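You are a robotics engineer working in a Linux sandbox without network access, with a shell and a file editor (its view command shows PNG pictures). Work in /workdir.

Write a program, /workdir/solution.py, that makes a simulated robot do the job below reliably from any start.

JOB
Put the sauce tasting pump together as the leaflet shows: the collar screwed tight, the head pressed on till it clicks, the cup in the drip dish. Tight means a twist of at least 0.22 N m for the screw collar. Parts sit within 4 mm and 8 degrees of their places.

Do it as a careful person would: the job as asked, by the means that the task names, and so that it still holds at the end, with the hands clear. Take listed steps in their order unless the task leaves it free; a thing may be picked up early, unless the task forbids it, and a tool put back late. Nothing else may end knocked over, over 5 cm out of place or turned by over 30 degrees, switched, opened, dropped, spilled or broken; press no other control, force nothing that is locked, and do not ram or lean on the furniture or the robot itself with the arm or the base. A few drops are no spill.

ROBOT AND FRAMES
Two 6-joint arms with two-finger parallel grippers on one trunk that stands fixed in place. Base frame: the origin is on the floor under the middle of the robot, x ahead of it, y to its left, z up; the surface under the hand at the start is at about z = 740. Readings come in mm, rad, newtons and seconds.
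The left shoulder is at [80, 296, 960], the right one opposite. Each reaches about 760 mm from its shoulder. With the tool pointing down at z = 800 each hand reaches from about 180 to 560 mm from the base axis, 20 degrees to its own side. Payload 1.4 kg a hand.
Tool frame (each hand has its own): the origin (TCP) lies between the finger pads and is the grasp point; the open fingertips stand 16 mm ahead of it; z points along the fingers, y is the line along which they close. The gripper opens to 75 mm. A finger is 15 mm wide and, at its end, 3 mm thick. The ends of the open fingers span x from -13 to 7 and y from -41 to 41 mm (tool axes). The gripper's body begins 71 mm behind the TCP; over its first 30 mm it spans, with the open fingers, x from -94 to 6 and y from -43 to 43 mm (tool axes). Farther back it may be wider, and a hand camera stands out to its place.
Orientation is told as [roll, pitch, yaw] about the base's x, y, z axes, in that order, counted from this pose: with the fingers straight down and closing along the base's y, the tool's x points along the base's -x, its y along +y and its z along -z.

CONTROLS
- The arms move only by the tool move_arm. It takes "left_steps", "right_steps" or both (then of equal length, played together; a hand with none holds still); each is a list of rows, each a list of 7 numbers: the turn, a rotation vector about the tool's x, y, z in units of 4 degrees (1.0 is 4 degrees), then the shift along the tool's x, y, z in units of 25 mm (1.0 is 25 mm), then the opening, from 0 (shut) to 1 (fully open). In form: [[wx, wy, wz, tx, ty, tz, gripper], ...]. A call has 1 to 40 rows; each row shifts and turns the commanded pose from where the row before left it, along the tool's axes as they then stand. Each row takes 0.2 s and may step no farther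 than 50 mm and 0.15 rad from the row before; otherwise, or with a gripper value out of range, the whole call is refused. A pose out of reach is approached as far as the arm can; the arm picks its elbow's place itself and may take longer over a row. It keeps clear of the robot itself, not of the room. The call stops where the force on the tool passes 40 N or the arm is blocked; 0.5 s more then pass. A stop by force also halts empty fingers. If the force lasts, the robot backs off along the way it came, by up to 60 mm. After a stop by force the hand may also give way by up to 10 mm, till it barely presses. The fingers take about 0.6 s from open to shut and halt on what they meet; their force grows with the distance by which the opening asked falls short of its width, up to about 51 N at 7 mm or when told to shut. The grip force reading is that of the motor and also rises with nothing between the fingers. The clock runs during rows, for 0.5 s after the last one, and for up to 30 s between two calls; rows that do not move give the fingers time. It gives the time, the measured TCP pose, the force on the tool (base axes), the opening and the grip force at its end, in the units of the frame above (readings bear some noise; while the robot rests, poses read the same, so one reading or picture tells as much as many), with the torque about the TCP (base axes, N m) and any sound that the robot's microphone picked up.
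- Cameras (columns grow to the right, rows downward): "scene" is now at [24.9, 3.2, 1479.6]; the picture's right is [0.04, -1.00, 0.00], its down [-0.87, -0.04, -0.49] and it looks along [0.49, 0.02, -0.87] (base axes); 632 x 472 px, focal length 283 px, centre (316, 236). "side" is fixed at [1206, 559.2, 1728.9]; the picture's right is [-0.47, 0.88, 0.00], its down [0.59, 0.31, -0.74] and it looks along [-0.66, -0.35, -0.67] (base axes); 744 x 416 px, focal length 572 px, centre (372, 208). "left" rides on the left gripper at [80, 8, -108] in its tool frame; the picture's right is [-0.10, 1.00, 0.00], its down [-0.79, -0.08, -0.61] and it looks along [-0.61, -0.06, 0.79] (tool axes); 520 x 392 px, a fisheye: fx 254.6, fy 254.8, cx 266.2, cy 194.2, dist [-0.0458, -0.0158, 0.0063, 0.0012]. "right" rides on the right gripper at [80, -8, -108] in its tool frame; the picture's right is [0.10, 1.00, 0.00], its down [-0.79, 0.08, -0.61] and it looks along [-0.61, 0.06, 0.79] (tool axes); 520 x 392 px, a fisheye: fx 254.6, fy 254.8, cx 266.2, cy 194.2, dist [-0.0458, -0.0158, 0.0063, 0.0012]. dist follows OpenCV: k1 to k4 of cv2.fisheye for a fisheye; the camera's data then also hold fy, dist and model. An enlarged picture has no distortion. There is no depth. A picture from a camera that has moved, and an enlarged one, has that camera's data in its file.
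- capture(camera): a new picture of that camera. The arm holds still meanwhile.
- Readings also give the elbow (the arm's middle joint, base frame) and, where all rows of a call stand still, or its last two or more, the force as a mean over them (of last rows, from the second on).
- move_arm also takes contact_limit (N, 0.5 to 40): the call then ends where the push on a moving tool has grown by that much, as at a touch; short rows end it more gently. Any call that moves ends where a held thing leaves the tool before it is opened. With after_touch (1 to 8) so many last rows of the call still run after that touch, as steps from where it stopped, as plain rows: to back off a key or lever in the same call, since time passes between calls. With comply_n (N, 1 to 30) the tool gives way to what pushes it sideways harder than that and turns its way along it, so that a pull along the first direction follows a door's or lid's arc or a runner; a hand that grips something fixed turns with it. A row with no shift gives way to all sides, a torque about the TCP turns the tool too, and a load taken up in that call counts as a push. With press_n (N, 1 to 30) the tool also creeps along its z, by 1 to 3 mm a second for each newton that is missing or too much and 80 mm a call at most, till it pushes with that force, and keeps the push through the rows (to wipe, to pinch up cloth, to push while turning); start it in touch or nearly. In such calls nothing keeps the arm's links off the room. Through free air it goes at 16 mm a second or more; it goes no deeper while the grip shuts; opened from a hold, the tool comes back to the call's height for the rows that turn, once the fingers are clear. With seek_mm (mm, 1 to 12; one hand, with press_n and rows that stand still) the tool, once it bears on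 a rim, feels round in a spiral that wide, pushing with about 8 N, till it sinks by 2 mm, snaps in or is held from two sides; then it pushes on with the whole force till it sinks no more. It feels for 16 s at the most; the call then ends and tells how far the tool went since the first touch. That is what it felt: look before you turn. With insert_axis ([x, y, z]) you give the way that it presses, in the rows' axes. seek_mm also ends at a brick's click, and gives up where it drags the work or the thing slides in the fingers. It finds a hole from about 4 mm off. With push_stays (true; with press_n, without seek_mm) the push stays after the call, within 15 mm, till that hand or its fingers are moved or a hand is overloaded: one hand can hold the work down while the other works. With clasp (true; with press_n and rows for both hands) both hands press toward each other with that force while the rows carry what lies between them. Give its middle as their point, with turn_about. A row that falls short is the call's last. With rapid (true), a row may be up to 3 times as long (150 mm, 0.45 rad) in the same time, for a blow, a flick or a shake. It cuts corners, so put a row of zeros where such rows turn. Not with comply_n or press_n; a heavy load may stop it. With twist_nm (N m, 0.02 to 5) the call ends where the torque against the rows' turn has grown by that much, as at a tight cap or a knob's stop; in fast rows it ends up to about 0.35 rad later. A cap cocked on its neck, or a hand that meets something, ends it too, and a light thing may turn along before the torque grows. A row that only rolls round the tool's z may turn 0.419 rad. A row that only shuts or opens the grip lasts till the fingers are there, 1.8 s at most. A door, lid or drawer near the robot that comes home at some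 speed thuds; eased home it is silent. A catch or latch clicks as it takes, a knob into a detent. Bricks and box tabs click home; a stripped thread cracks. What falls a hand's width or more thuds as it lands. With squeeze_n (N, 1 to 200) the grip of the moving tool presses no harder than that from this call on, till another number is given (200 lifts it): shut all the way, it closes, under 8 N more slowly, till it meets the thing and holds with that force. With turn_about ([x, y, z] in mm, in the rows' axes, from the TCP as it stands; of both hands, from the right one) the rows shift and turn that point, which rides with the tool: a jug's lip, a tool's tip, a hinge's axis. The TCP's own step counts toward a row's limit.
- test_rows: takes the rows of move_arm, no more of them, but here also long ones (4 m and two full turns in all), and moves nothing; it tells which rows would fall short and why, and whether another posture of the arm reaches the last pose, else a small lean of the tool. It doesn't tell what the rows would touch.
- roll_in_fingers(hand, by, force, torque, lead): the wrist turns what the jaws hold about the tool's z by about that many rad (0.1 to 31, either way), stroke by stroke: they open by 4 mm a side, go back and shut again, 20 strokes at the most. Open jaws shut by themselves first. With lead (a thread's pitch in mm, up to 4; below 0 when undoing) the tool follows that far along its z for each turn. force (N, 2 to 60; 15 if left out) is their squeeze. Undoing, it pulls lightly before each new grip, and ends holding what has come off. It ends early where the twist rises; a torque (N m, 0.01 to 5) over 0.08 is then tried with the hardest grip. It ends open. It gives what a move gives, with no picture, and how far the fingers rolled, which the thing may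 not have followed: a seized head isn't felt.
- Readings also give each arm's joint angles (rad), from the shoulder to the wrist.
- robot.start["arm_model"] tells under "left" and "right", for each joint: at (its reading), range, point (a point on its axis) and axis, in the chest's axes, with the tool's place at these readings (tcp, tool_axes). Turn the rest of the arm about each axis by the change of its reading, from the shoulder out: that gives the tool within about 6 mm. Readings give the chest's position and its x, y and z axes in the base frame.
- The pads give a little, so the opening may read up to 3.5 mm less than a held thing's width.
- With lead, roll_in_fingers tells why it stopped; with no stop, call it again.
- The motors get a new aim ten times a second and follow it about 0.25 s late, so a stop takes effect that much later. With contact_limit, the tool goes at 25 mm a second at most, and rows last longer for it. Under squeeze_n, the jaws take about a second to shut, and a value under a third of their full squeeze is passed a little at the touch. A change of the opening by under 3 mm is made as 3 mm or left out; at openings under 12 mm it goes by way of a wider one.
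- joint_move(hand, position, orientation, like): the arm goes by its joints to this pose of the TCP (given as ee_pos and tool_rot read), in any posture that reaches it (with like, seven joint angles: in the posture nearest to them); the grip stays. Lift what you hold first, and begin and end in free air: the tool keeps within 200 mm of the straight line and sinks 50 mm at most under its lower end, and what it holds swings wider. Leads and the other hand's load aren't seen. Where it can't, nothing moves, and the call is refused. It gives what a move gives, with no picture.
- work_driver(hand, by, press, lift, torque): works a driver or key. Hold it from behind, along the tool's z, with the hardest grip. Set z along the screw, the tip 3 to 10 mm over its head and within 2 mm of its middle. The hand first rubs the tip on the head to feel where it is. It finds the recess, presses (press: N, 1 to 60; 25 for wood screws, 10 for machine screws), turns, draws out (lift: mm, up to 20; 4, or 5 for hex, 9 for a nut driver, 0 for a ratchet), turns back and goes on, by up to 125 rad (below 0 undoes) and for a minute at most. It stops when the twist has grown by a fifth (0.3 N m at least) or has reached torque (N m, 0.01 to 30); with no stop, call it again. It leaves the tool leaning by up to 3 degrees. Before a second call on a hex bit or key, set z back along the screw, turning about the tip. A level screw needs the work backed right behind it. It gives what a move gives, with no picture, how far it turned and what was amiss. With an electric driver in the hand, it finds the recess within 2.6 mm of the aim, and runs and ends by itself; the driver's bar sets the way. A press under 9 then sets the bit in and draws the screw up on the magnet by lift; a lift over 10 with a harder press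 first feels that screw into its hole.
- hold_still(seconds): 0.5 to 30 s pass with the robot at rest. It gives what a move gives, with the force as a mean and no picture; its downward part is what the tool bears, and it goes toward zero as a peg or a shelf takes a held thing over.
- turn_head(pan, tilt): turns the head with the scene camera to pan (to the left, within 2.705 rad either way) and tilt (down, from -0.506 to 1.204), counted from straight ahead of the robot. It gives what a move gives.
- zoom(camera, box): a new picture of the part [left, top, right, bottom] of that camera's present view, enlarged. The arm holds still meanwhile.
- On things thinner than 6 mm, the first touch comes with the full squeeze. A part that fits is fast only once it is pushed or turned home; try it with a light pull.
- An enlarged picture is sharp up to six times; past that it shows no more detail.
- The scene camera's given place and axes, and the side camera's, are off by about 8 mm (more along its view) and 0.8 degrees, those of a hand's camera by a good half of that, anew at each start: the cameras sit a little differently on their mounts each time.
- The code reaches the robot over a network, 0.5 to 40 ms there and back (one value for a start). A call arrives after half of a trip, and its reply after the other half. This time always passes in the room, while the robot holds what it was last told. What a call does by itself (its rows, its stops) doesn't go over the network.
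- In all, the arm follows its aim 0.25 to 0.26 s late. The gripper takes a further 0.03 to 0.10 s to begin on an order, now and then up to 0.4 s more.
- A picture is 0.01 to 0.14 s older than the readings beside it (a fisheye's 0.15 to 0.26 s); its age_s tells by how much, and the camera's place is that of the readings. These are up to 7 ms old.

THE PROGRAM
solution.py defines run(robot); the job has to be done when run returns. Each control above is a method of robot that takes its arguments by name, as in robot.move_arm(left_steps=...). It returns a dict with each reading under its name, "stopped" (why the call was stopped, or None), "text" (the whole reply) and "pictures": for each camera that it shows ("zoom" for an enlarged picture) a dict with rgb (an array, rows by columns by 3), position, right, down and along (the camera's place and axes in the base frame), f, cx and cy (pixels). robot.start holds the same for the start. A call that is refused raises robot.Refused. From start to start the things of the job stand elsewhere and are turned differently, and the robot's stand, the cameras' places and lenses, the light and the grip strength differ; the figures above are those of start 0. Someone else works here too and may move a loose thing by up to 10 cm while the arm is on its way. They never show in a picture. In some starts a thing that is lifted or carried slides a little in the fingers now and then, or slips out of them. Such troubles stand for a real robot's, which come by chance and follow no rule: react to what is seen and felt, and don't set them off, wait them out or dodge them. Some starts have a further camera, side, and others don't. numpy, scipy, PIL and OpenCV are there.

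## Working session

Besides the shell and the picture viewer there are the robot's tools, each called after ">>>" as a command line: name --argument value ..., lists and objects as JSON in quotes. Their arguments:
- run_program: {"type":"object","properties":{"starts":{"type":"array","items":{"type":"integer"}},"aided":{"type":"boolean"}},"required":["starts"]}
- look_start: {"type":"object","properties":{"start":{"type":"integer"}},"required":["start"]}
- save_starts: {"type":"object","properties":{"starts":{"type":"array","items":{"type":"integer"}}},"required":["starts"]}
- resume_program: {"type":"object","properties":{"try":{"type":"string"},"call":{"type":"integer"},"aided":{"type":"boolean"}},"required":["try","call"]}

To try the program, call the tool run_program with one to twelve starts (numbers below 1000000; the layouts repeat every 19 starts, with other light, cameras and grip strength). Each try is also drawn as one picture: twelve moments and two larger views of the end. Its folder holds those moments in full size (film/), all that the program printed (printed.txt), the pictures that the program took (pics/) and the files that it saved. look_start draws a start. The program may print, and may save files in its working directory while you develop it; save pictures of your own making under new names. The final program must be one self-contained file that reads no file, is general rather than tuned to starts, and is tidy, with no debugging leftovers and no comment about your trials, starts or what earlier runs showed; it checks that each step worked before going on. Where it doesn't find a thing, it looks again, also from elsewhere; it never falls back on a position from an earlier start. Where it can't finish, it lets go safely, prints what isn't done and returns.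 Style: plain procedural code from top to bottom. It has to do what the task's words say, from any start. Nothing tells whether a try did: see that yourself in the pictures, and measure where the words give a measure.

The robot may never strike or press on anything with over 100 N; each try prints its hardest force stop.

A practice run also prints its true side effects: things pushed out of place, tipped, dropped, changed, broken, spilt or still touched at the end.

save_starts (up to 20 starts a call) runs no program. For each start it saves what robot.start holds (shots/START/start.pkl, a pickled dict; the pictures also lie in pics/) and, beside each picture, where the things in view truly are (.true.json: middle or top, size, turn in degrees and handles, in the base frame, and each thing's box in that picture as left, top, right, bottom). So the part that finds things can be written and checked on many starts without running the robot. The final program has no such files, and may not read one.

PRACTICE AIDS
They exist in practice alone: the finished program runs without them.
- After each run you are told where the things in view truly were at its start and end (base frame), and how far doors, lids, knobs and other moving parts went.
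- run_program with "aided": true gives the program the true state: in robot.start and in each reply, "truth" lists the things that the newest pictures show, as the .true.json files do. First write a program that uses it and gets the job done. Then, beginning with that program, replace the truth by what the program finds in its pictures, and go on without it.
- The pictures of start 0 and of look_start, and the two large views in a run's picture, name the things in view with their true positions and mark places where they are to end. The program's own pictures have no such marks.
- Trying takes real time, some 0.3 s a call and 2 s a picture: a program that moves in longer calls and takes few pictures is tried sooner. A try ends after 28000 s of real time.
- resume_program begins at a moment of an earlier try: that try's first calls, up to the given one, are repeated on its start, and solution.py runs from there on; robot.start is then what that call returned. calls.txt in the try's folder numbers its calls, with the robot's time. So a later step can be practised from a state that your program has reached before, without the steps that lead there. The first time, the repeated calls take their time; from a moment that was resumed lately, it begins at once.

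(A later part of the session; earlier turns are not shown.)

View /workdir/m.png

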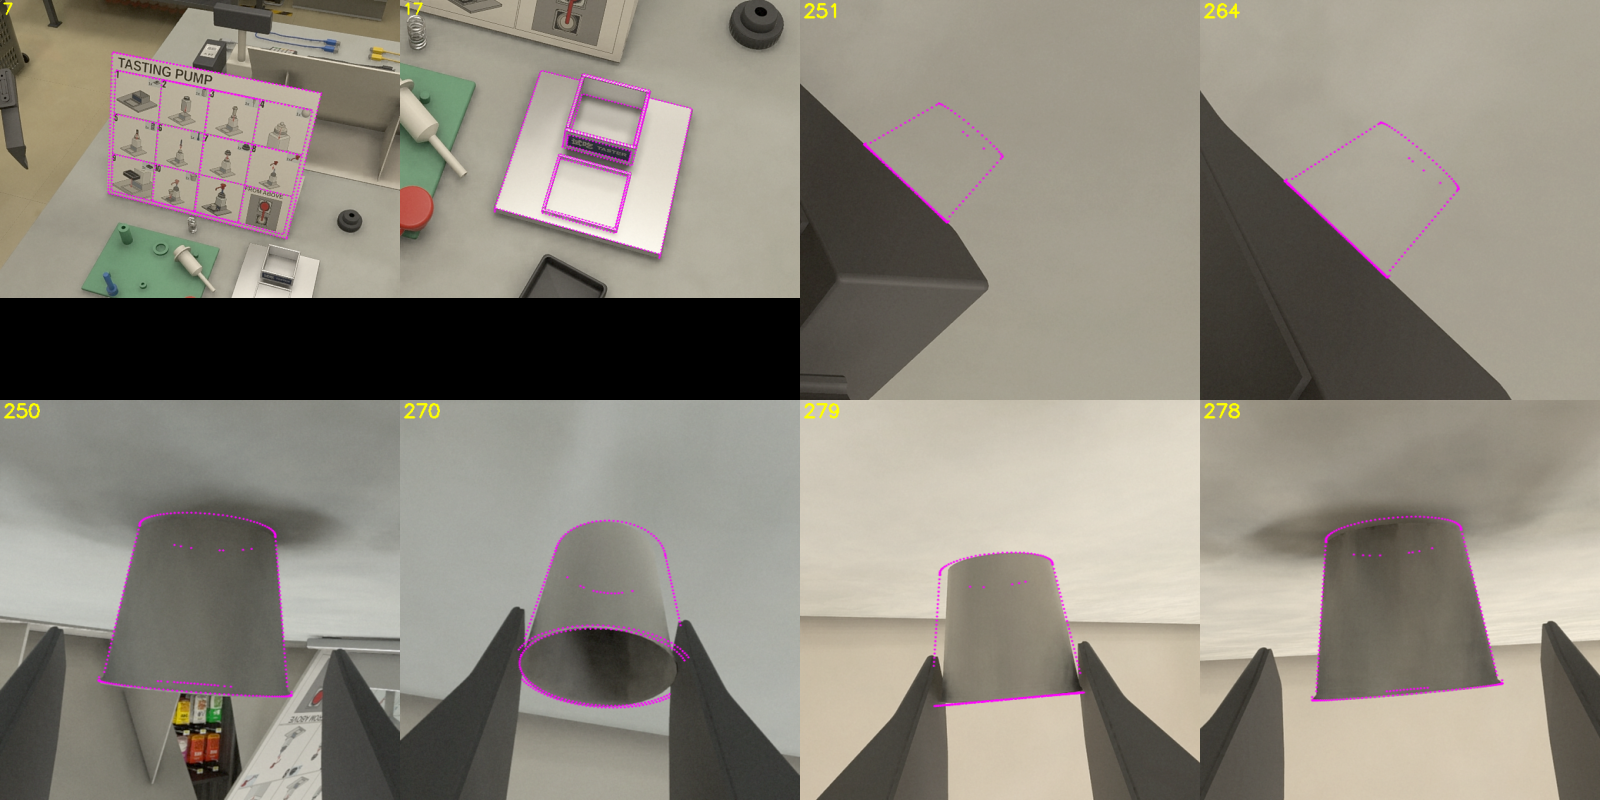

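```bash
cd /workdir; ls; wc -l src/*.py; cat build.sh; cat src/a_geom.py src/b_shapes.py
```

```text
build.sh
cal.pkl
cal2.pkl
cal3.pkl
cal4.pkl
cal5.pkl
dev
ed.py
m.png
m2.png
m3.png
mont.py
off.py
old1
old2
parts4.pkl
parts5.pkl
parts6.pkl
pics
runs
shots
shp.py
solution.py
src
start0
sum.sh
t.py
truth19.json
  232 src/a_geom.py
   47 src/b_shapes.py
  152 src/c_vision.py
  174 src/d_arm.py
   85 src/e_clear.py
  167 src/f_move.py
  112 src/g_look.py
  202 src/h_find.py
  152 src/h_plan.py
  263 src/i_hand.py
   89 src/j_screw.py
   82 src/k_job.py
   14 src/y_dev.py
   16 src/y_dev2.py
   13 src/y_grip.py
   72 src/z_debug.py
 1872 total
cd /workdir/src; cat [a-x]_*.py z_debug.py $1 > ../solution.py
"""Puts the sauce tasting pump together in the leaflet's order.

Things are found by laying the outlines of their known shapes on the edges in the pictures.
Poses are 4 x 4 matrices in the base frame, in mm. A part's own z axis points up when it is fitted.
"""
from contextlib import suppress
from types import SimpleNamespace as Record

import cv2
import numpy as np
from scipy.sparse.csgraph import shortest_path
from scipy.spatial.distance import cdist
from scipy.spatial.transform import Rotation

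TABLE = 740.0
DEG = np.pi / 180
EYE = np.eye(4)
UP = np.array([0.0, 0.0, 1.0])
SIDE = {"left": 1, "right": -1}
OTHER = {"left": "right", "right": "left"}
state = Record()
rng = np.random.default_rng(0)
inv = np.linalg.inv
norm = np.linalg.norm


class Trouble(Exception):
    """A step did not work out."""


class NoWay(Trouble):
    """An arm has no clear way to where it should go."""


# ---------------------------------------------------------------- poses

def shift(x=0.0, y=0.0, z=0.0):
    xyz = np.stack(np.broadcast_arrays(x, y, z), -1)
    T = np.tile(EYE, xyz.shape[:-1] + (1, 1))
    T[..., :3, 3] = xyz
    return T


def spin(axis, angle):
    i, j = ("xyz".index(axis) + 1) % 3, ("xyz".index(axis) + 2) % 3
    T = np.tile(EYE, np.shape(angle) + (1, 1))
    T[..., i, i] = T[..., j, j] = np.cos(angle)
    T[..., j, i] = np.sin(angle)
    T[..., i, j] = -np.sin(angle)
    return T


def unit(v):
    return v / (norm(v, axis=-1, keepdims=True) + 1e-12)


def axes(position, x, z):
    """The pose at a position whose z axis is z and whose x axis is the nearest to x."""
    z = unit(np.asarray(z, float))
    y = unit(np.cross(z, x))
    T = np.tile(EYE, y.shape[:-1] + (1, 1))
    T[..., :3, :] = np.stack(np.broadcast_arrays(np.cross(y, z), y, z, position), -1)
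    return T


def carry(T, points):
    return np.asarray(points, float) @ np.swapaxes(T[..., :3, :3], -1, -2) + T[..., None, :3, 3]


def spot(T, x=0.0, y=0.0, z=0.0):
    return T[..., :3, :3] @ [x, y, z] + T[..., :3, 3]


def nudged(T, motion):
    """T turned about its own origin and shifted by motion = (rotation vector, shift), in base axes."""
    out = T.copy()
    out[:3, :3] = cv2.Rodrigues(np.array(motion[:3], float))[0] @ T[:3, :3]
    out[:3, 3] += motion[3:]
    return out


def motion_between(A, B):
    R = B[:3, :3] @ A[:3, :3].T
    sine = (R - R.T)[[2, 0, 1], [1, 2, 0]] / 2
    return np.concatenate([unit(sine) * np.arctan2(norm(sine), (np.trace(R) - 1) / 2), B[:3, 3] - A[:3, 3]])


def lever(offset):
    """Turns a motion about one point into the same motion about the point at this offset from it."""
    return np.block([[np.eye(3), np.zeros((3, 3))], [np.cross(np.eye(3), offset).T, np.eye(3)]])


def spread(lean, turn, across, height, pivot=(0, 0, 0)):
    """A pose's covariance from degrees of lean and turn about a pivot off its origin, and mm sideways and up."""
    root = lever(-np.array(pivot, float)) * [lean * DEG, lean * DEG, turn * DEG, across, across, height]
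    return root @ root.T


# ---------------------------------------------------------------- shapes

def sections(rows):
    """Rows of (z, radius) or (z, half length, half width, corner radius[, middle x, middle y])."""
    return np.array([(r[0], r[1], r[1], r[1], 0, 0) if len(r) == 2 else (*r, 0, 0)[:6] for r in rows], float)


def solid(outer, inner=(), at=EYE, soft=(), clear=False):
    """A body lofted through its sections, less a hollow. Sections listed as soft show no edge."""
    return Record(kind="solid", outer=sections(outer), inner=sections(inner), at=at, soft=soft, clear=clear)


def wire(points, radius):
    return Record(kind="wire", line=np.array(points, float), radius=radius)


def block(x, y, z):
    """A box from the given ranges of x, y and z."""
    half, middle = (np.ptp(x) / 2, np.ptp(y) / 2), (np.mean(x), np.mean(y))
    return solid([(height, *half, 0.2, *middle) for height in z])


def peg(x, y, radius, height, bore=0.0):
    hollow = [(9, bore), (height, bore)] if bore else ()
    return solid([(8, radius), (height, radius)], hollow, shift(x, y))


def hulls(shape):
    """Upright rounded boxes that enclose a shape: (pose, half sizes, corner radius)."""
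    out = []
    for piece in shape:
        if piece.kind == "ball":
            out.append((EYE, np.full(3, piece.radius), piece.radius))
        elif piece.kind == "wire":
            for a, b in zip(piece.line, piece.line[1:]):
                half = np.array([piece.radius, piece.radius, norm(b - a) / 2 + piece.radius / 2])
                out.append((axes((a + b) / 2, [0.1, 1, 0], b - a), half, piece.radius))
        else:
            for a, b in zip(piece.outer, piece.outer[1:]):
                wide = a if a[1] > b[1] else b
                if b[0] - a[0] > 0.1:
                    middle = shift(wide[4], wide[5], (a[0] + b[0]) / 2)
                    out.append((piece.at @ middle, np.array([*wide[1:3], (b[0] - a[0]) / 2]), wide[3]))
    return out


def hull_distance(T, half, corner, points):
    local = np.abs((points - T[:3, 3]) @ T[:3, :3])
    dx, dy, dz = local[..., 0] - half[0] + corner, local[..., 1] - half[1] + corner, local[..., 2] - half[2]
    flat = np.hypot(np.maximum(dx, 0), np.maximum(dy, 0)) + np.minimum(np.maximum(dx, dy), 0) - corner
    return np.hypot(np.maximum(flat, 0), np.maximum(dz, 0)) + np.minimum(np.maximum(flat, dz), 0)


def within(loft, points):
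    a, b, r, x, y = (np.interp(points[:, 2], loft[:, 0], loft[:, k]) for k in range(1, 6))
    dx, dy = np.maximum(np.abs(points[:, 0] - x) - a + r, 0), np.maximum(np.abs(points[:, 1] - y) - b + r, 0)
    return (points[:, 2] >= loft[0, 0]) & (points[:, 2] <= loft[-1, 0]) & (dx * dx + dy * dy <= r * r)


def inside(shape, points):
    hit = np.zeros(points.shape[:-1], bool)
    for piece in shape:
        if piece.kind == "solid":
            local, loft = (points - piece.at[:3, 3]) @ piece.at[:3, :3], piece.outer
            wide = (loft[:, 1:3] + np.abs(loft[:, 4:])).max(0)
            near = (local[..., 2] >= loft[0, 0]) & (local[..., 2] <= loft[-1, 0])
            near &= (np.abs(local[..., 0]) <= wide[0]) & (np.abs(local[..., 1]) <= wide[1])
            if near.any():
                near[near] = within(loft, local[near])
                if len(piece.inner):
                    near[near] = ~within(piece.inner, local[near])
                hit |= near
    return hit


ANGLES = np.concatenate([np.linspace(0, np.pi / 2, 25) + k * np.pi / 2 for k in range(4)])
QUADRANTS = np.repeat([[1, 1], [-1, 1], [-1, -1], [1, -1]], 25, axis=0)
RADIAL = np.stack([np.cos(ANGLES), np.sin(ANGLES), 0 * ANGLES], 1)
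RAY_STEPS = np.concatenate([np.arange(0.8, 6, 0.8), np.arange(6, 40, 1.5), np.arange(40, 130, 3.0)])[:, None]


def ring(z, a, b, corner, x, y):
    return np.column_stack([QUADRANTS * [a - corner, b - corner] + [x, y], 0 * ANGLES + z]) + corner * RADIAL


def resample(line, step, least=1):
    arc = np.r_[0, np.cumsum(norm(np.diff(line[:, :3], axis=0), axis=1))]
    count = max(least, int(arc[-1] / step))
    where = (np.arange(count) + 0.5) * arc[-1] / count
    return np.stack([np.interp(where, arc, column) for column in line.T], 1)


def solid_edges(piece, eye, step):
    """Rows of (point, tangent, outward normal) along a solid's rims and along its outline for this eye."""
    eye, out = (eye - piece.at[:3, 3]) @ piece.at[:3, :3], []
    for loft, sign in ((piece.outer, 1), (piece.inner, -1)):
        rings = [ring(*row) for row in loft]
        for k, points in enumerate(rings):
            if sign * (k + 1) not in piece.soft:
                rim = resample(np.column_stack([np.vstack([points, points[:1]]), np.r_[ANGLES, 2 * np.pi]]), step, 8)
                normal = np.stack([np.cos(rim[:, 3]), np.sin(rim[:, 3]), 0 * rim[:, 3]], 1)
                out.append(np.stack([rim[:, :3], np.cross(UP, normal), sign * normal], 1))
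        for low, high in zip(rings, rings[1:]):
            normals = np.cross(np.cross(UP, RADIAL), high - low)
            facing = (normals * (eye - low)).sum(1)
            flips = (facing[:-1] * facing[1:] < 0) & (np.arange(99) % 25 != 24) & (high[0, 2] - low[0, 2] > 0.3)
            for i in np.flatnonzero(flips):
                share = facing[i] / (facing[i] - facing[i + 1])
                ends = np.array([r[i] + share * (r[i + 1] - r[i]) for r in (low, high)])
                line = resample(ends, step)
                out.append(np.stack(np.broadcast_arrays(line, unit(ends[1] - ends[0]), sign * unit(normals[i])), 1))
    out = np.vstack(out) @ piece.at[:3, :3].T
    out[:, 0] += piece.at[:3, 3]
    return out


def contour(shape, eye, step):
    """Points and tangents of the edges that an eye at this place, in the shape's frame, can see."""
    out = []
    for piece in shape:
        if piece.kind == "solid":
            edges = solid_edges(piece, eye, step)
        elif piece.kind == "ball":
            normal = unit(resample(RADIAL, step / piece.radius, 16)) @ axes(0, [1, 0.1, 0], eye)[:3, :3].T
            edges = np.stack([piece.radius * normal, np.cross(unit(eye), normal), normal], 1)
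        else:
            line = resample(np.hstack([piece.line, np.gradient(piece.line, axis=0)]), step)
            tangent = unit(line[:, 3:])
            normal = unit(np.cross(tangent, eye - line[:, :3]))
            edges = np.vstack([np.stack([line[:, :3] + piece.radius * n, tangent, n], 1) for n in (normal, -normal)])
        rays = (edges[:, :1] + 0.15 * edges[:, 2:]) + unit(eye - edges[:, :1]) * RAY_STEPS
        screens = [other for other in shape if other.kind == "solid" and (other is piece or not other.clear)]
        out.append(edges[~inside(screens, rays).any(1)])
    return np.vstack(out)[:, 0], np.vstack(out)[:, 1]
COIL = np.linspace(0, 8, 129)
SHAPES = {
    "jar": [solid([(0, 28, 28, 8), (82.2, 28, 28, 8), (85.5, 21.25)], [(3, 18.55), (85.5, 18.55)],
                  soft=(1, 3, -1, -2), clear=True),
            solid([(85.5, 21.25), (105, 21.25)], [(85.5, 18.55), (105, 18.55)], soft=(-1,)),
            solid([(0, 26.6, 26.6, 9.8)])],
    "barrel": [solid([(0, 4), (46, 4), (52, 13.1), (97.9, 13.1), (97.91, 20.5), (100.5, 20.5), (100.51, 13.5), (112, 13.5)],
                     [(54, 11.4), (112, 11.4)], soft=(-1,))],
    "ball": [Record(kind="ball", radius=6.0)],
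    "spring": [wire(np.stack([8.25 * np.cos(2 * np.pi * COIL), 8.25 * np.sin(2 * np.pi * COIL),
                              np.interp(COIL, [0, 1, 7, 8], [0.8, 2.5, 33.5, 35.2])], 1), 0.77)],
    "piston": [solid([(0, 10), (14.7, 10), (14.71, 5.45), (65.1, 5.45), (67, 4.5)], soft=(4,))],
    "collar": [solid([(0, 25.7), (15.9, 25.6), (15.91, 17.7), (29, 16)], [(26, 6.15), (29, 6.15)], soft=(-1,))],
    "head": [solid([(0, 10.5), (25.2, 10.5), (25.21, 18.5), (27, 19), (29.5, 19), (32, 17.5)], soft=(2, 4, 5)),
             wire([(12, 0, 18.4), (64, 0, 16.6), (67, 0, 16), (69.7, 0, 14.2), (71.4, 0, 11.6), (72, 0, 8.5), (72, 0, 2)], 4)],
    "dish": [solid([(0, 28.7, 25, 2.5), (16, 30, 26, 4.3)], [(3.2, 26.5, 22.3, 1), (16, 27.9, 23.7, 3.5)])],
    "cup": [solid([(0, 15.6), (34.5, 21.2), (34.51, 22.2), (36, 22.2)], [(1, 14.8), (36, 20.9)], soft=(2, 3))],
    "stand": [solid([(z, 77.7, 75, 0.2, -33.2) for z in (0, 9.5)], soft=(1,)),
              solid([(9.5, 33.1, 33.1, 0.2), (39.8, 32.35, 32.35, 0.2)], [(9.5, 29.75, 29.75, 0.2), (39.8, 30.3, 30.3, 0.2)]),
              solid([(z, 29.65, 33.7, 0.2) for z in (9.5, 14.75)], [(z, 28, 32.05, 0.2) for z in (9.5, 14.75)], shift(-73.4)),
              solid([(0, 9.8, 29.4, 0.2)], at=shift(-32.8, 0, 24.25) @ spin("y", -90 * DEG))],
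    "board": [solid([(0, 85, 115, 2.7), (8, 85, 115, 2.7)]), peg(45, 75, 11, 54, 4), peg(45, 0, 14, 14.5, 9.5),
              peg(45, -75, 5, 22), peg(-45, 75, 5, 22), peg(-45, 0, 7, 16, 3.2)],
    "leaflet": [solid([(z, 0.3, half, 0.2) for z in heights], at=spin("y", 29 * DEG), clear=True)
                for half, heights in ((210, (0, 305)), (202, (8, 96, 184, 272)), (101, (8, 272)), (0.3, (8, 272)))],
}
HULLS = {name: hulls(shape) for name, shape in SHAPES.items()}
HULLS["spring"] = hulls([solid([(0, 9), (36, 9)])])
HULLS["leaflet"] = hulls([solid([(z, 9, 218, 1) for z in (0, 313)], at=spin("y", 29 * DEG)),
                          block((-12, 190), (-218, 218), (0, 14))])
HULLS["dish"] = hulls([block((-30, 30), (-26, 26), (0, 3.2))]
                      + [block((x - 1, x + 1), (-26, 26), (0, 16)) for x in (-29, 29)]
                      + [block((-30, 30), (y - 1, y + 1), (0, 16)) for y in (-25, 25)])
MIDDLES = {"jar": (0, 0, 52), "barrel": (0, 0, 56), "ball": (0, 0, 0), "spring": (0, 0, 18), "piston": (0, 0, 33),
           "collar": (0, 0, 14), "head": (28, 0, 16), "dish": (0, 0, 8), "cup": (0, 0, 18), "stand": (-30, 0, 15),
           "board": (0, 0, 8), "leaflet": (76, 0, 132)}
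FINGER = np.array([(-58, -93, 25), (-43, -58, 20), (-30, -40.5, 15.3), (-11.5, -26, 7.6), (0, -19, 5.6), (8, -12.25, 4.2),
                   (13, -7.7, 3.3), (15.7, -5, 2.8)])
FINGER_BACK = 5.6


def finger_shapes(opening):
    """Both fingers in the tool frame; FINGER lists height, slanted edge and thickness."""
    return [solid([(z, (FINGER_BACK - x) / 2, thick / 2, 0.1, (FINGER_BACK + x) / 2, side * (opening + thick) / 2)
                   for z, x, thick in FINGER], soft=range(len(FINGER))) for side in (1, -1)]
```

```bash
cd /workdir; cat src/c_vision.py src/g_look.py
```

```text
# ---------------------------------------------------------------- edges in pictures

BINS = 12


def make_view(picture, camera_pose):
    """A picture with its sharp edges (soft shadows are played down) and their strength by direction."""
    image = np.sqrt(picture["rgb"].astype(np.float32) + 4)
    (gx, gy), (wide_x, wide_y) = ([cv2.Sobel(cv2.GaussianBlur(image, (0, 0), blur), -1, k, 1 - k, scale=1 / 8)
                                   for k in (1, 0)] for blur in (0.8, 2.8))
    energy = (gx * gx + gy * gy).mean(2)
    sharp = 1.5 * np.clip(1 - np.sqrt((wide_x ** 2 + wide_y ** 2).mean(2) / (energy + 1e-6)), 0, 1)
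    gain = sharp[..., None] / max(0.17, 3.5 * float(np.sqrt(np.percentile(energy, 35))))
    gx, gy = gx * gain, gy * gain
    xx, xy, yy = (gx * gx).mean(2), (gx * gy).mean(2), (gy * gy).mean(2)
    layers = []
    for angle in np.arange(BINS) * np.pi / BINS:
        c, s = float(np.cos(angle)), float(np.sin(angle))
        along = np.maximum(xx * c * c + 2 * xy * c * s + yy * s * s, 0)
        layer = np.tanh(np.maximum(np.sqrt(along) - np.sqrt(np.maximum(xx + yy - along, 0)), 0))
        layers.append(cv2.GaussianBlur(cv2.dilate(layer, np.ones((3, 3))), (0, 0), 1.0))
    return Record(T=camera_pose, f=picture["f"], middle=np.array([picture["cx"], picture["cy"]]) - 0.5,
                  size=np.array(image.shape[1::-1]), rgb=picture["rgb"], gx=gx, gy=gy, layers=np.array(layers),
                  blockers={})


def project(view, points):
    local = (points - view.T[:3, 3]) @ view.T[:3, :3]
    return view.middle + view.f * local[..., :2] / np.maximum(local[..., 2:], 1)


def in_frame(view, pixels, border=3):
    return ((pixels > border) & (pixels < view.size - 1 - border)).all(-1)


def sample(image, pixels):
    pixels = pixels.astype(np.float32)
    return cv2.remap(image, pixels[..., 0], pixels[..., 1], cv2.INTER_LINEAR)


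def shape_of(name):
    return finger_shapes(state.width[name]) if name in SIDE else SHAPES[name]


def visible_edges(view, name, T, spacing=5):
    """The contour of a thing at T, in its own frame, without what other things hide or the frame cuts off."""
    eye = spot(inv(T) @ view.T)
    points, tangents = contour(shape_of(name), eye, spacing * norm(eye) / view.f)
    world = carry(T, points)
    seen = in_frame(view, project(view, world))
    rays = world[:, None] + unit(spot(view.T) - world)[:, None] * RAY_STEPS
    for other, (shape, pose) in view.blockers.items():
        if other != name:
            seen[seen] = ~inside(shape, (rays[seen] - pose[:3, 3]) @ pose[:3, :3]).any(1)
    return points[seen], tangents[seen], seen.mean()


def pixels_and_normals(view, T, points, tangents):
    pixels = project(view, carry(T, points))
    return pixels, unit(project(view, carry(T, points + 0.1 * tangents)) - pixels)[:, ::-1] * [-1, 1]


def direction_bins(normals):
    return np.round(np.arctan2(normals[:, 1], normals[:, 0]) * BINS / np.pi).astype(int) % BINS


def pixel_gradient(view, T, points):
    """How the pixels of these points change with a motion of T: an array of 2 x 6 matrices."""
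    local = (points - view.T[:3, 3]) @ view.T[:3, :3]
    rows = view.T[:3, :2].T - (local[:, :2] / local[:, 2:])[..., None] * view.T[:3, 2]
    rows = rows * (view.f / local[:, 2])[:, None, None]
    return np.concatenate([np.cross((points - spot(T))[:, None], rows), rows], -1)


def surprise(prior, cov, T):
    drift = motion_between(prior, T)
    return drift @ np.linalg.solve(cov, drift)


def slide_onto_edges(view, T, points, tangents, cov):
    """T moved across the view, as far as its covariance allows, to where its edges match best, and that match."""
    pixels, normals = pixels_and_normals(view, T, points, tangents)
    middle = points.mean(0, keepdims=True)
    gradient = pixel_gradient(view, T, carry(T, middle))[0]
    pixel_cov = gradient @ cov @ gradient.T
    span = int(min(3 * np.sqrt(pixel_cov.diagonal().max()), 150)) + 2
    score = np.zeros((2 * span + 1, 2 * span + 1), np.float32)
    for (u, v), k in zip(np.round(pixels).astype(int) - span, direction_bins(normals)):
        window = view.layers[k, max(v, 0):max(v + 2 * span + 1, 0), max(u, 0):max(u + 2 * span + 1, 0)]
        score[max(-v, 0):max(-v, 0) + window.shape[0], max(-u, 0):max(-u, 0) + window.shape[1]] += window
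    (a, b), (_, c), offsets = *inv(pixel_cov + np.eye(2)), np.arange(-span, span + 1.0)
    score = score / len(points) - 0.005 * (a * offsets ** 2 + 2 * b * np.outer(offsets, offsets) + c * offsets[:, None] ** 2)
    goal = project(view, carry(T, middle))[0] + np.unravel_index(score.argmax(), score.shape)[::-1] - span
    for _ in range(3):
        T = nudged(T, cov @ gradient.T @ np.linalg.solve(pixel_cov, goal - project(view, carry(T, middle))[0]))
    return T, score.max()


def settle_on_edges(view, name, T, prior, cov, widths=(4, 3, 2, 2, 1.3, 1, 1)):
    """Moves a thing from T till its edges lie on those of the picture.

    Returns the pose, the share of its edges that match, and what the picture alone says about the pose:
    rows whose product with (motion from T, 1) is the misfit.
    """
    stiffness = np.eye(7)
    stiffness[1:, 1:] = inv(cov)
    for stage, width in enumerate(widths):
        if stage % 4 == 0:
            points, tangents, share = visible_edges(view, name, T)
        if len(points) < 12:
            return Record(T=T, quality=0.0, share=0.0)
        pixels, normals = pixels_and_normals(view, T, points, tangents)
        steps = np.arange(-np.ceil(2.5 * width) - 1, np.ceil(2.5 * width) + 1.1, 0.5)
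        probes = pixels[:, None] + normals[:, None] * steps[:, None]
        gx, gy, (nx, ny) = sample(view.gx, probes), sample(view.gy, probes), normals.T[..., None, None]
        across, along = (np.sqrt((g * g).mean(-1)) for g in (gx * nx + gy * ny, gx * ny - gy * nx))
        edge = np.maximum(across - along, 0)
        peak = (edge[:, 1:-1] >= edge[:, :-2]) & (edge[:, 1:-1] > edge[:, 2:])
        best = np.argmax(peak * np.tanh(edge[:, 1:-1] / 2.4) * np.exp(-steps[1:-1] ** 2 / (2 * width ** 2)), 1)
        before, top, after = (edge[np.arange(len(edge)), best + k] for k in range(3))
        miss = -steps[best + 1] - 0.25 * np.clip((before - after) / np.minimum(before - 2 * top + after, -1e-6), -1, 1)
        strength = np.tanh(top) ** 2 * peak[np.arange(len(edge)), best]
        world = carry(T, points)
        swelling = ((pixels - pixels.mean(0)) * normals).sum(1) * 0.15 / norm(world.std(0))
        J = np.column_stack([swelling, np.einsum("ni,nij->nj", normals, pixel_gradient(view, T, world))])
        drift, left = np.r_[0, motion_between(prior, T)], miss
        for _ in range(4):
            weight = 0.5 * strength / (1 + (left / (0.6 * width)) ** 2) ** 2
            step = -np.linalg.solve(J.T @ (J * weight[:, None]) + stiffness, J.T @ (weight * miss) + stiffness @ drift)
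            left = miss + J @ step
        T = nudged(T, step[1:])
    rows = np.column_stack([J, miss + J[:, 1:] @ step[1:]]) * np.sqrt(weight)[:, None]
    rows = np.linalg.qr(np.vstack([rows, np.eye(8)[0]]), mode="r")[1:7, 1:]
    quality = float((strength * np.exp(-left ** 2 / 3)).mean())
    return Record(T=T, quality=quality, share=share, rows=rows, middle=world.mean(0))


def sight(view, name, T, cov):
    """The best fit of a thing that is expected at T with this covariance."""
    points, tangents, _ = visible_edges(view, name, T)
    if len(points) < 12:
        return Record(T=T, quality=0.0, share=0.0)
    points, tangents = points[::len(points) // 120 + 1], tangents[::len(points) // 120 + 1]
    gradients = pixel_gradient(view, T, carry(T, points))
    mean = gradients.mean(0)
    unslid = cov - cov @ mean.T @ np.linalg.solve(mean @ cov @ mean.T + 0.01 * np.eye(2), mean @ cov)
    blur = np.sqrt(np.einsum("nij,jk,nik->n", gradients, unslid, gradients).mean())
    motions = rng.multivariate_normal(np.zeros(6), unslid, int(np.clip(5 * blur - 8, 0, 60)), check_valid="ignore")
    starts = [slide_onto_edges(view, nudged(T, motion), points, tangents, cov) for motion in [np.zeros(6), *motions]]
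    starts.sort(key=lambda start: -start[1])
    fits = [settle_on_edges(view, name, start, T, cov) for start, _ in starts[:2 + len(starts) // 15]]
    return max(fits, key=lambda fit: fit.quality - 0.003 * surprise(T, cov, fit.T))
# ---------------------------------------------------------------- looking

def good_fit(name):
    """The share of a thing's edges that must match for it to count as seen."""
    return {"spring": 0.33, "ball": 0.35, "jar": 0.38, "cup": 0.36, "dish": 0.36, "stand": 0.5}.get(name, 0.42)


def photograph(camera, point, radius):
    """An enlarged view of the ball with this radius about a point."""
    lens = state.lenses[camera]
    if camera != "scene":
        command("hold_still", seconds=0.5)
    local = spot(inv(camera_now(camera)), *point)
    if camera == "scene":
        middle, half = lens["f"] * local[:2] / local[2], lens["f"] * radius / local[2] * np.array([4 / 3, 1])
    else:
        angle = np.arctan2(norm(local[:2]), local[2])
        bent = angle * (1 + np.polyval([*lens["dist"][::-1], 0], angle ** 2))
        middle, half = lens["f"] * bent * unit(local[:2]), np.full(2, lens["f"] * radius / norm(local))
    size = np.array(lens["rgb"].shape[1::-1])
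    half = np.minimum(half * max(1, size[0] / 12 / half[0]), size / 2)
    middle = np.clip(middle + [lens["cx"], lens["cy"]], half, size - half)
    box = np.round(np.r_[middle - half, middle + half]).astype(int).tolist()
    view = make_view(state.robot.zoom(camera=camera, box=box)["pictures"]["zoom"], camera_now(camera))
    view.camera = camera
    return view


def place_blockers(view):
    view.blockers = {name: (SHAPES[name], apparent(view, name)) for name in state.known if name in SHAPES}
    for hand in SIDE:
        shape = finger_shapes(state.width[hand]) + HAND_SHAPE * (hand != view.camera)
        view.blockers[hand] = (shape, apparent(view, hand))


def recognise(view, name, allowance=None, strict=0.0):
    """Looks for a thing where it is believed to be, or within an allowance of that, and learns from it.

    Returns True if it is there, False if it is not, and None if too little of it would show.
    """
    place_blockers(view)
    T, H = expectation(view, name)
    extra = 0 if allowance is None else H[:, SLOTS[name]] @ allowance @ H[:, SLOTS[name]].T
    cov = 2 * H @ state.doubt @ H.T + extra + spread(0.3, 0.3, 0.3, 0.3)
    fit = sight(view, name, T, cov)
    report(view, name, T, cov, fit)
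    if fit.quality < good_fit(name) + strict or surprise(T, cov, fit.T) > 30:
        return False if fit.share > 0.25 else None
    if allowance is not None:
        loosen(name, allowance)
    learn(view, fit, T, H)
    return True


def middle_of(name):
    return spot(pose_of(name), *MIDDLES[name])


def size_of(name):
    return norm(part_balls(name, EYE)[:, :3] - MIDDLES[name], axis=1).max() + 6


def viewpoints(hand, point, directions, distance, scatter, count=12000):
    """Joint angles from which the hand's camera sees a point past its fingers, the best first."""
    looks = unit(directions[rng.integers(len(directions), size=count)] + rng.normal(0, scatter, (count, 3)))
    ranges, offsets = distance * (1 + np.abs(rng.normal(0, 2 * scatter, count))), rng.normal(0, 0.15, (2, count))
    cameras = axes(point - looks * ranges[:, None], rng.normal(size=(count, 3)), looks)
    q = solve_joints(hand, cameras @ spin("x", -0.4 - np.abs(offsets[0]) / 2) @ spin("y", offsets[1])
                     @ inv(camera_mount(hand)))
    cost = 3 * cdist(looks, directions).min(1) + ranges / distance + 0.15 * norm(q - joints_now(hand), axis=1)
    good = np.flatnonzero(joint_slack(hand, q) > 0.08)
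    lines = point - looks[good, None] * (ranges[good, None] * np.linspace(0.25, 1, 16))[..., None]
    theirs, sizes = arm_balls(OTHER[hand], joints_now(OTHER[hand]), HAND_BALLS)
    past_arm = (cdist(lines.reshape(-1, 3), theirs) - sizes).reshape(len(good), 16 * len(sizes)).min(1)
    good = good[np.minimum(distance_to(obstacles(), lines, np.zeros(16)), past_arm) > 12]
    return q[good[np.argsort(cost[good])[:400]]]


def look_from(hand, point, directions, distance, margin=30.0, coming=()):
    """Brings a hand's camera to where it looks at a point as nearly along one of these directions as it can.

    It leaves room for the other arm's coming joint angles.
    """
    for scatter in (0.15, 0.3, 0.6):
        q = viewpoints(hand, point, unit(np.array(directions, float)), distance, scatter)
        for other_q in (None, *coming):
            q = q[clearance(hand, q, riding_balls(hand), obstacles(), other_q) > margin] if len(q) else q
        for _ in range(3):
            if len(q):
                with suppress(NoWay):
                    return travel(hand, q[0], margin)
                q = q[norm(q - q[0], axis=1) > 0.8]
    raise NoWay(f"the {hand} camera cannot get a view")


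def calibrate(hand):
    """The hand looks at its own fingers, and at the stand from several sides."""
    count, s = 0, SIDE[hand]
    for x, y in ((0.3, -0.2), (0, 0.25), (0.7, -0.1), (0.1, -0.7), (0.6, -0.6)) * 2:
        look_from(hand, middle_of("stand"), [(x, s * y, -1)], 260 if count else 300, 30 if count else 55)
        if count < 2:
            set_fingers(hand, (75, 30)[count])
            recognise(photograph(hand, spot(tool_now(hand)), state.width[hand] / 2 + 24), hand)
            set_fingers(hand, 75)
        count += bool(recognise(photograph(hand, middle_of("stand"), 120 if count else 150), "stand"))
        if count == 5:
            break
    travel(hand, PARKED)
    if count < 3:
        raise Trouble(f"the {hand} camera does not make out the stand")
```

```bash
cd /workdir; cat src/h_find.py
```

```text
# ---------------------------------------------------------------- finding things

# How a thing can rest, the usual ways first: its direction that points up, and the height of its middle.
RESTS = {
    "leaflet": [(0, 0, 1, 132)], "stand": [(0, 0, 1, 15)], "board": [(0, 0, 1, 8)],
    "head": [(0, 0, 1, 16), (-0.09, 0.95, 0.3, 12.3), (-0.09, -0.95, 0.3, 12.3), (0, 0, -1, 16)],
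    "piston": [(0, 0, 1, 33), (1, 0, -0.09, 8.3)],
    "dish": [(0, 0, 1, 8), (0, 0, -1, 8)],
    "collar": [(0, 0, 1, 14), (0, 0, -1, 15), (1, 0, -0.73, 21.8), (1, 0, 0, 25.6)],
    "jar": [(0, 0, 1, 52), (1, 0, 0, 28), (0, 0, -1, 53)],
    "barrel": [(1, 0, 0.16, 13.5), (0, 0, -1, 56)],
    "cup": [(0, 0, 1, 18), (1, 0, 0.19, 18.7), (0, 0, -1, 18)],
    "spring": [(0, 0, 1, 18), (1, 0, 0, 9)],
    "ball": [(0, 0, 1, 6)],
}
COLOURS = {"head": "red", "piston": "blue", "board": "green", "dish": "dark", "collar": "dark", "barrel": "pale",
           "cup": "pale"}


def rest_poses(name, rest, step):
    """Poses of a thing that rests in this way over the base's origin, turned by steps of so many degrees."""
    T = shift(z=TABLE + rest[3]) @ inv(axes(MIDDLES[name], [1, 0, 0.01], rest[:3]))
    period = SEATS[name].turn if name in SEATS and abs(rest[2]) == 1 else 360
    return spin("z", np.arange(0, period if period > 15 else 1, step) * DEG) @ T


def colour_mask(view, name):
    """The pixels whose colour suits a thing."""
    r, g, b = np.moveaxis(cv2.GaussianBlur(view.rgb, (0, 0), 1.5).astype(np.float32) + 10, -1, 0)
    masks = {"red": r > 1.5 * np.maximum(g, b), "blue": (b > 1.35 * r) & (b > 1.1 * g),
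             "green": (g > 1.25 * r) & (g > 1.08 * b)}
    plain, dark = ~sum(masks.values()).astype(bool), r + g + b < 0.5 * np.percentile(r + g + b, 85)
    masks.update(dark=plain & dark, pale=plain & ~dark)
    if name in COLOURS:
        return masks[COLOURS[name]]
    return cv2.blur((masks["pale"] | masks["green"]).astype(np.float32), (41, 41)) > 0.3


def unexplained(view):
    """The pixels that show neither the robot nor a known thing, though things may lie on flat ones."""
    mask, boxes = np.ones(view.size[::-1], np.uint8), obstacles()
    for hand in SIDE:
        centres, radii = arm_balls(hand, joints_now(hand), riding_balls(hand))
        boxes += [(shift(*centre), np.full(3, radius), radius) for centre, radius in zip(centres, radii)]
    for T, half, corner in boxes:
        points = carry(T, np.vstack([ring(z, *half[:2], corner, 0, 0)[::4] for z in (-half[2], half[2])]))
        depth = (points - spot(view.T)) @ view.T[:3, 2] - 20
        front, back = points[depth > 0, None], points[depth <= 0]
        cuts = front + (back - front) * (depth[depth > 0, None] / (depth[depth > 0, None] - depth[depth <= 0]))[..., None]
        if len(front):
            outline = cv2.convexHull(project(view, np.vstack([front[:, 0], *cuts])).astype(np.int32))
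            cv2.polylines(mask, [outline], True, 0, 7)
            if half[2] > 6 or half[:2].min() < 60:
                cv2.fillConvexPoly(mask, outline, 0)
    return mask


def ground_height(points):
    """How high the board or the stand's plate lifts what lies at these places."""
    height = 0 * points[..., 0]
    for name in {"board", "stand"} & set(state.known):
        T, half, _ = HULLS[name][0]
        height += 2 * half[2] * (np.abs(carry(inv(pose_of(name) @ T), points)[..., :2]) < half[:2]).all(-1)
    return height


def ground_points(view, pixels, height):
    """Where the rays through these pixels are so high over the table."""
    rays = np.column_stack([(pixels - view.middle) / view.f, np.ones(len(pixels))]) @ view.T[:3, :3].T
    return spot(view.T) + rays * ((TABLE + height - view.T[2, 3]) / np.minimum(rays[:, 2], -0.05))[:, None]


def edge_scores(view, layers, name, T, offsets):
    """How well a thing at T matches the edge layers after each of these shifts."""
    central = shift(*offsets.mean(0)) @ T
    points, tangents = contour(SHAPES[name], spot(inv(central) @ view.T), size_of(name) / 6)
    chosen = np.unique(np.linspace(0, len(points) - 1, 70).astype(int))
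    bins = direction_bins(pixels_and_normals(view, central, points[chosen], tangents[chosen])[1])
    moves, score = (offsets @ view.T[:3, :3]).astype(np.float32), 0
    for point, k in zip(carry(inv(view.T) @ T, points[chosen]).astype(np.float32), bins):
        u, v = (((point[i] + moves[:, i]) * view.f / (point[2] + moves[:, 2]) + view.middle[i] + 0.5)
                .astype(int).clip(0, view.size[i] - 1) for i in (0, 1))
        score += layers[k, v, u]
    return score / len(bins)


def guesses(view, name):
    """For each way a thing may rest and be turned, the pose at which it matches the unexplained edges best."""
    free = unexplained(view)
    layers = np.array([cv2.dilate(layer * free, np.ones((3, 3))) for layer in view.layers])
    size = size_of(name) * view.f / norm(ground_points(view, view.size[None] / 2, 0) - spot(view.T))
    busy = cv2.blur((layers.max(0) > 0.6).astype(np.float32), (int(1.5 * size),) * 2) > 0.08
    likely = cv2.dilate(colour_mask(view, name) * free, np.ones((7, 7))) & busy
    pixels, out = 3 * np.argwhere(likely[::3, ::3])[:, ::-1], []
    for rest in RESTS[name]:
        middles = ground_points(view, pixels, rest[3] + ground_height(ground_points(view, pixels, rest[3])))
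        if name in SEATS:
            middles = middles[(np.abs(carry(inv(pose_of("stand")), middles)[:, :2] - [25, -70]) < [265, 570]).all(1)]
        for T in rest_poses(name, rest, 400 / size) if len(middles) else ():
            if name not in ("leaflet", "stand") or T[0, 0] > 0.7:
                offsets = middles - spot(T, *MIDDLES[name])
                score = edge_scores(view, layers, name, T, offsets)
                out.append(Record(score=score.max(), view=view, rest=rest, T=shift(*offsets[score.argmax()]) @ T))
    return out


def rest_allowance(name, T, across):
    """How far off a thing at rest may be; near the board it may lie partly on it."""
    uneven = name in SEATS and np.ptp(ground_height(spot(T, *MIDDLES[name]) + (size_of(name) + 9) * RADIAL)) > 0
    lean = 5 if uneven and name in ("barrel", "head") else 0.3 if abs(T[2, 2]) > 0.999 else 2
    turn = min(400 / size_of(name), 5)
    return spread(lean, turn, across, 4 if uneven else 0.4, T[:3, :3] @ MIDDLES[name])


def locate(name, views):
    """Looks for a thing all over these views, makes sure of it in a close-up and adds it to what is known."""
    fits, tested = [], []
    for view in views:
        view.T = camera_now(view.camera)
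        place_blockers(view)
    ranked = sorted((g for view in views for g in guesses(view, name)), key=lambda g: -g.score)
    for guess in [g for rest in RESTS[name] for g in [g for g in ranked if g.rest == rest][:5]]:
        fit = sight(guess.view, name, guess.T, rest_allowance(name, guess.T, 3) + spread(0.7, 0, 0, 4))
        u, v = project(guess.view, part_balls(name, fit.T)[:, :3]).astype(int).clip(0, guess.view.size - 1).T
        guess.merit = fit.quality * min(fit.share + 0.3, 1) * min(colour_mask(guess.view, name)[v, u].mean() + 0.4, 1)
        if guess.merit > good_fit(name) + 0.08:
            fits.append(guess)
    for guess in sorted(fits, key=lambda g: 0.13 * (g.rest != RESTS[name][0]) - g.merit):
        if all(norm(spot(guess.T) - place) > 10 for place in tested):
            tested.append(spot(guess.T))
            assume(name, guess.T, rest_allowance(name, guess.T, 10))
            note("located", name, guess.merit, guess.view.camera, middle_of(name), guess.T[2, :3])
            if recognise(photograph(guess.view.camera, middle_of(name), size_of(name) + 20), name, strict=0.08):
                state.finder[name] = guess.view.camera
                return
            forget(name)


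def missing_parts():
    return [name for name in RESTS if name in SEATS and name not in state.known]


def table_spots():
    return [spot(pose_of("stand"), x, y) for x in (-160, 60) for y in (-130, 130, -400, 400)]


def search_from_head():
    if missing_parts():
        views = [photograph("scene", point, 150) for point in table_spots()]
        for name in missing_parts():
            locate(name, views)


def search_from_hands(wanted):
    """The hands' cameras go over the table till all parts are found, and more closely for the one wanted now."""
    for distance, slant in ((300, -0.3), (260, 0.4)):
        for point in table_spots():
            hand = "left" if point[1] > pose_of("stand")[1, 3] else "right"
            if wanted in missing_parts() or (missing_parts() and slant < 0):
                with suppress(NoWay):
                    look_from(hand, point, [(slant, 0, -1)], distance, 50)
                    view = photograph(hand, point, 0.55 * distance)
                    for name in missing_parts():
                        locate(name, [view])
                    travel(hand, PARKED)


def check_table(wanted):
    """Looks whether the loose parts still lie where they were, and finds those that do not."""
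    park()
    views = [photograph("scene", spot(pose_of("stand"), -30, y), 230) for y in (-250, 250)]
    for name in SEATS:
        if name in state.known and name not in state.fitted and state.finder[name] == "scene":
            view, allowance = views[int(middle_of(name)[1] > pose_of("stand")[1, 3])], nudge_allowance(name, 1.5)
            if not recognise(view, name, allowance, strict=0.12):
                if recognise(photograph("scene", middle_of(name), size_of(name) + 20), name, allowance) is False:
                    note("gone", name)
                    forget(name)
    search_from_head()
    search_from_hands(wanted)
    if wanted not in state.known:
        raise Trouble(f"the {wanted} is nowhere to be seen")


def survey():
    """Finds the leaflet, the stand, the board and the parts, and learns the errors of both arms."""
    park()
    for pan, tilt in ((0, 1.05), (0.3, 0.95), (-0.3, 1.15)):
        command("turn_head", pan=pan, tilt=tilt)
        picture = state.robot.capture(camera="scene")["pictures"]["scene"]
        assume("scene", axes(picture["position"], picture["right"], picture["along"]), spread(0.6, 0.6, 6, 8))
        for name, point in (("leaflet", (600, 220, 870)), ("stand", (420, 0, TABLE)), ("board", (370, 240, TABLE))):
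            for radius in (270, 400):
                if name not in state.known:
                    locate(name, [photograph("scene", np.array(point), radius)])
        if {"leaflet", "stand", "board"} <= set(state.known):
            break
    if "stand" not in state.known:
        raise Trouble("the stand is nowhere to be seen")
    search_from_head()
    for hand in SIDE:
        calibrate(hand)
```

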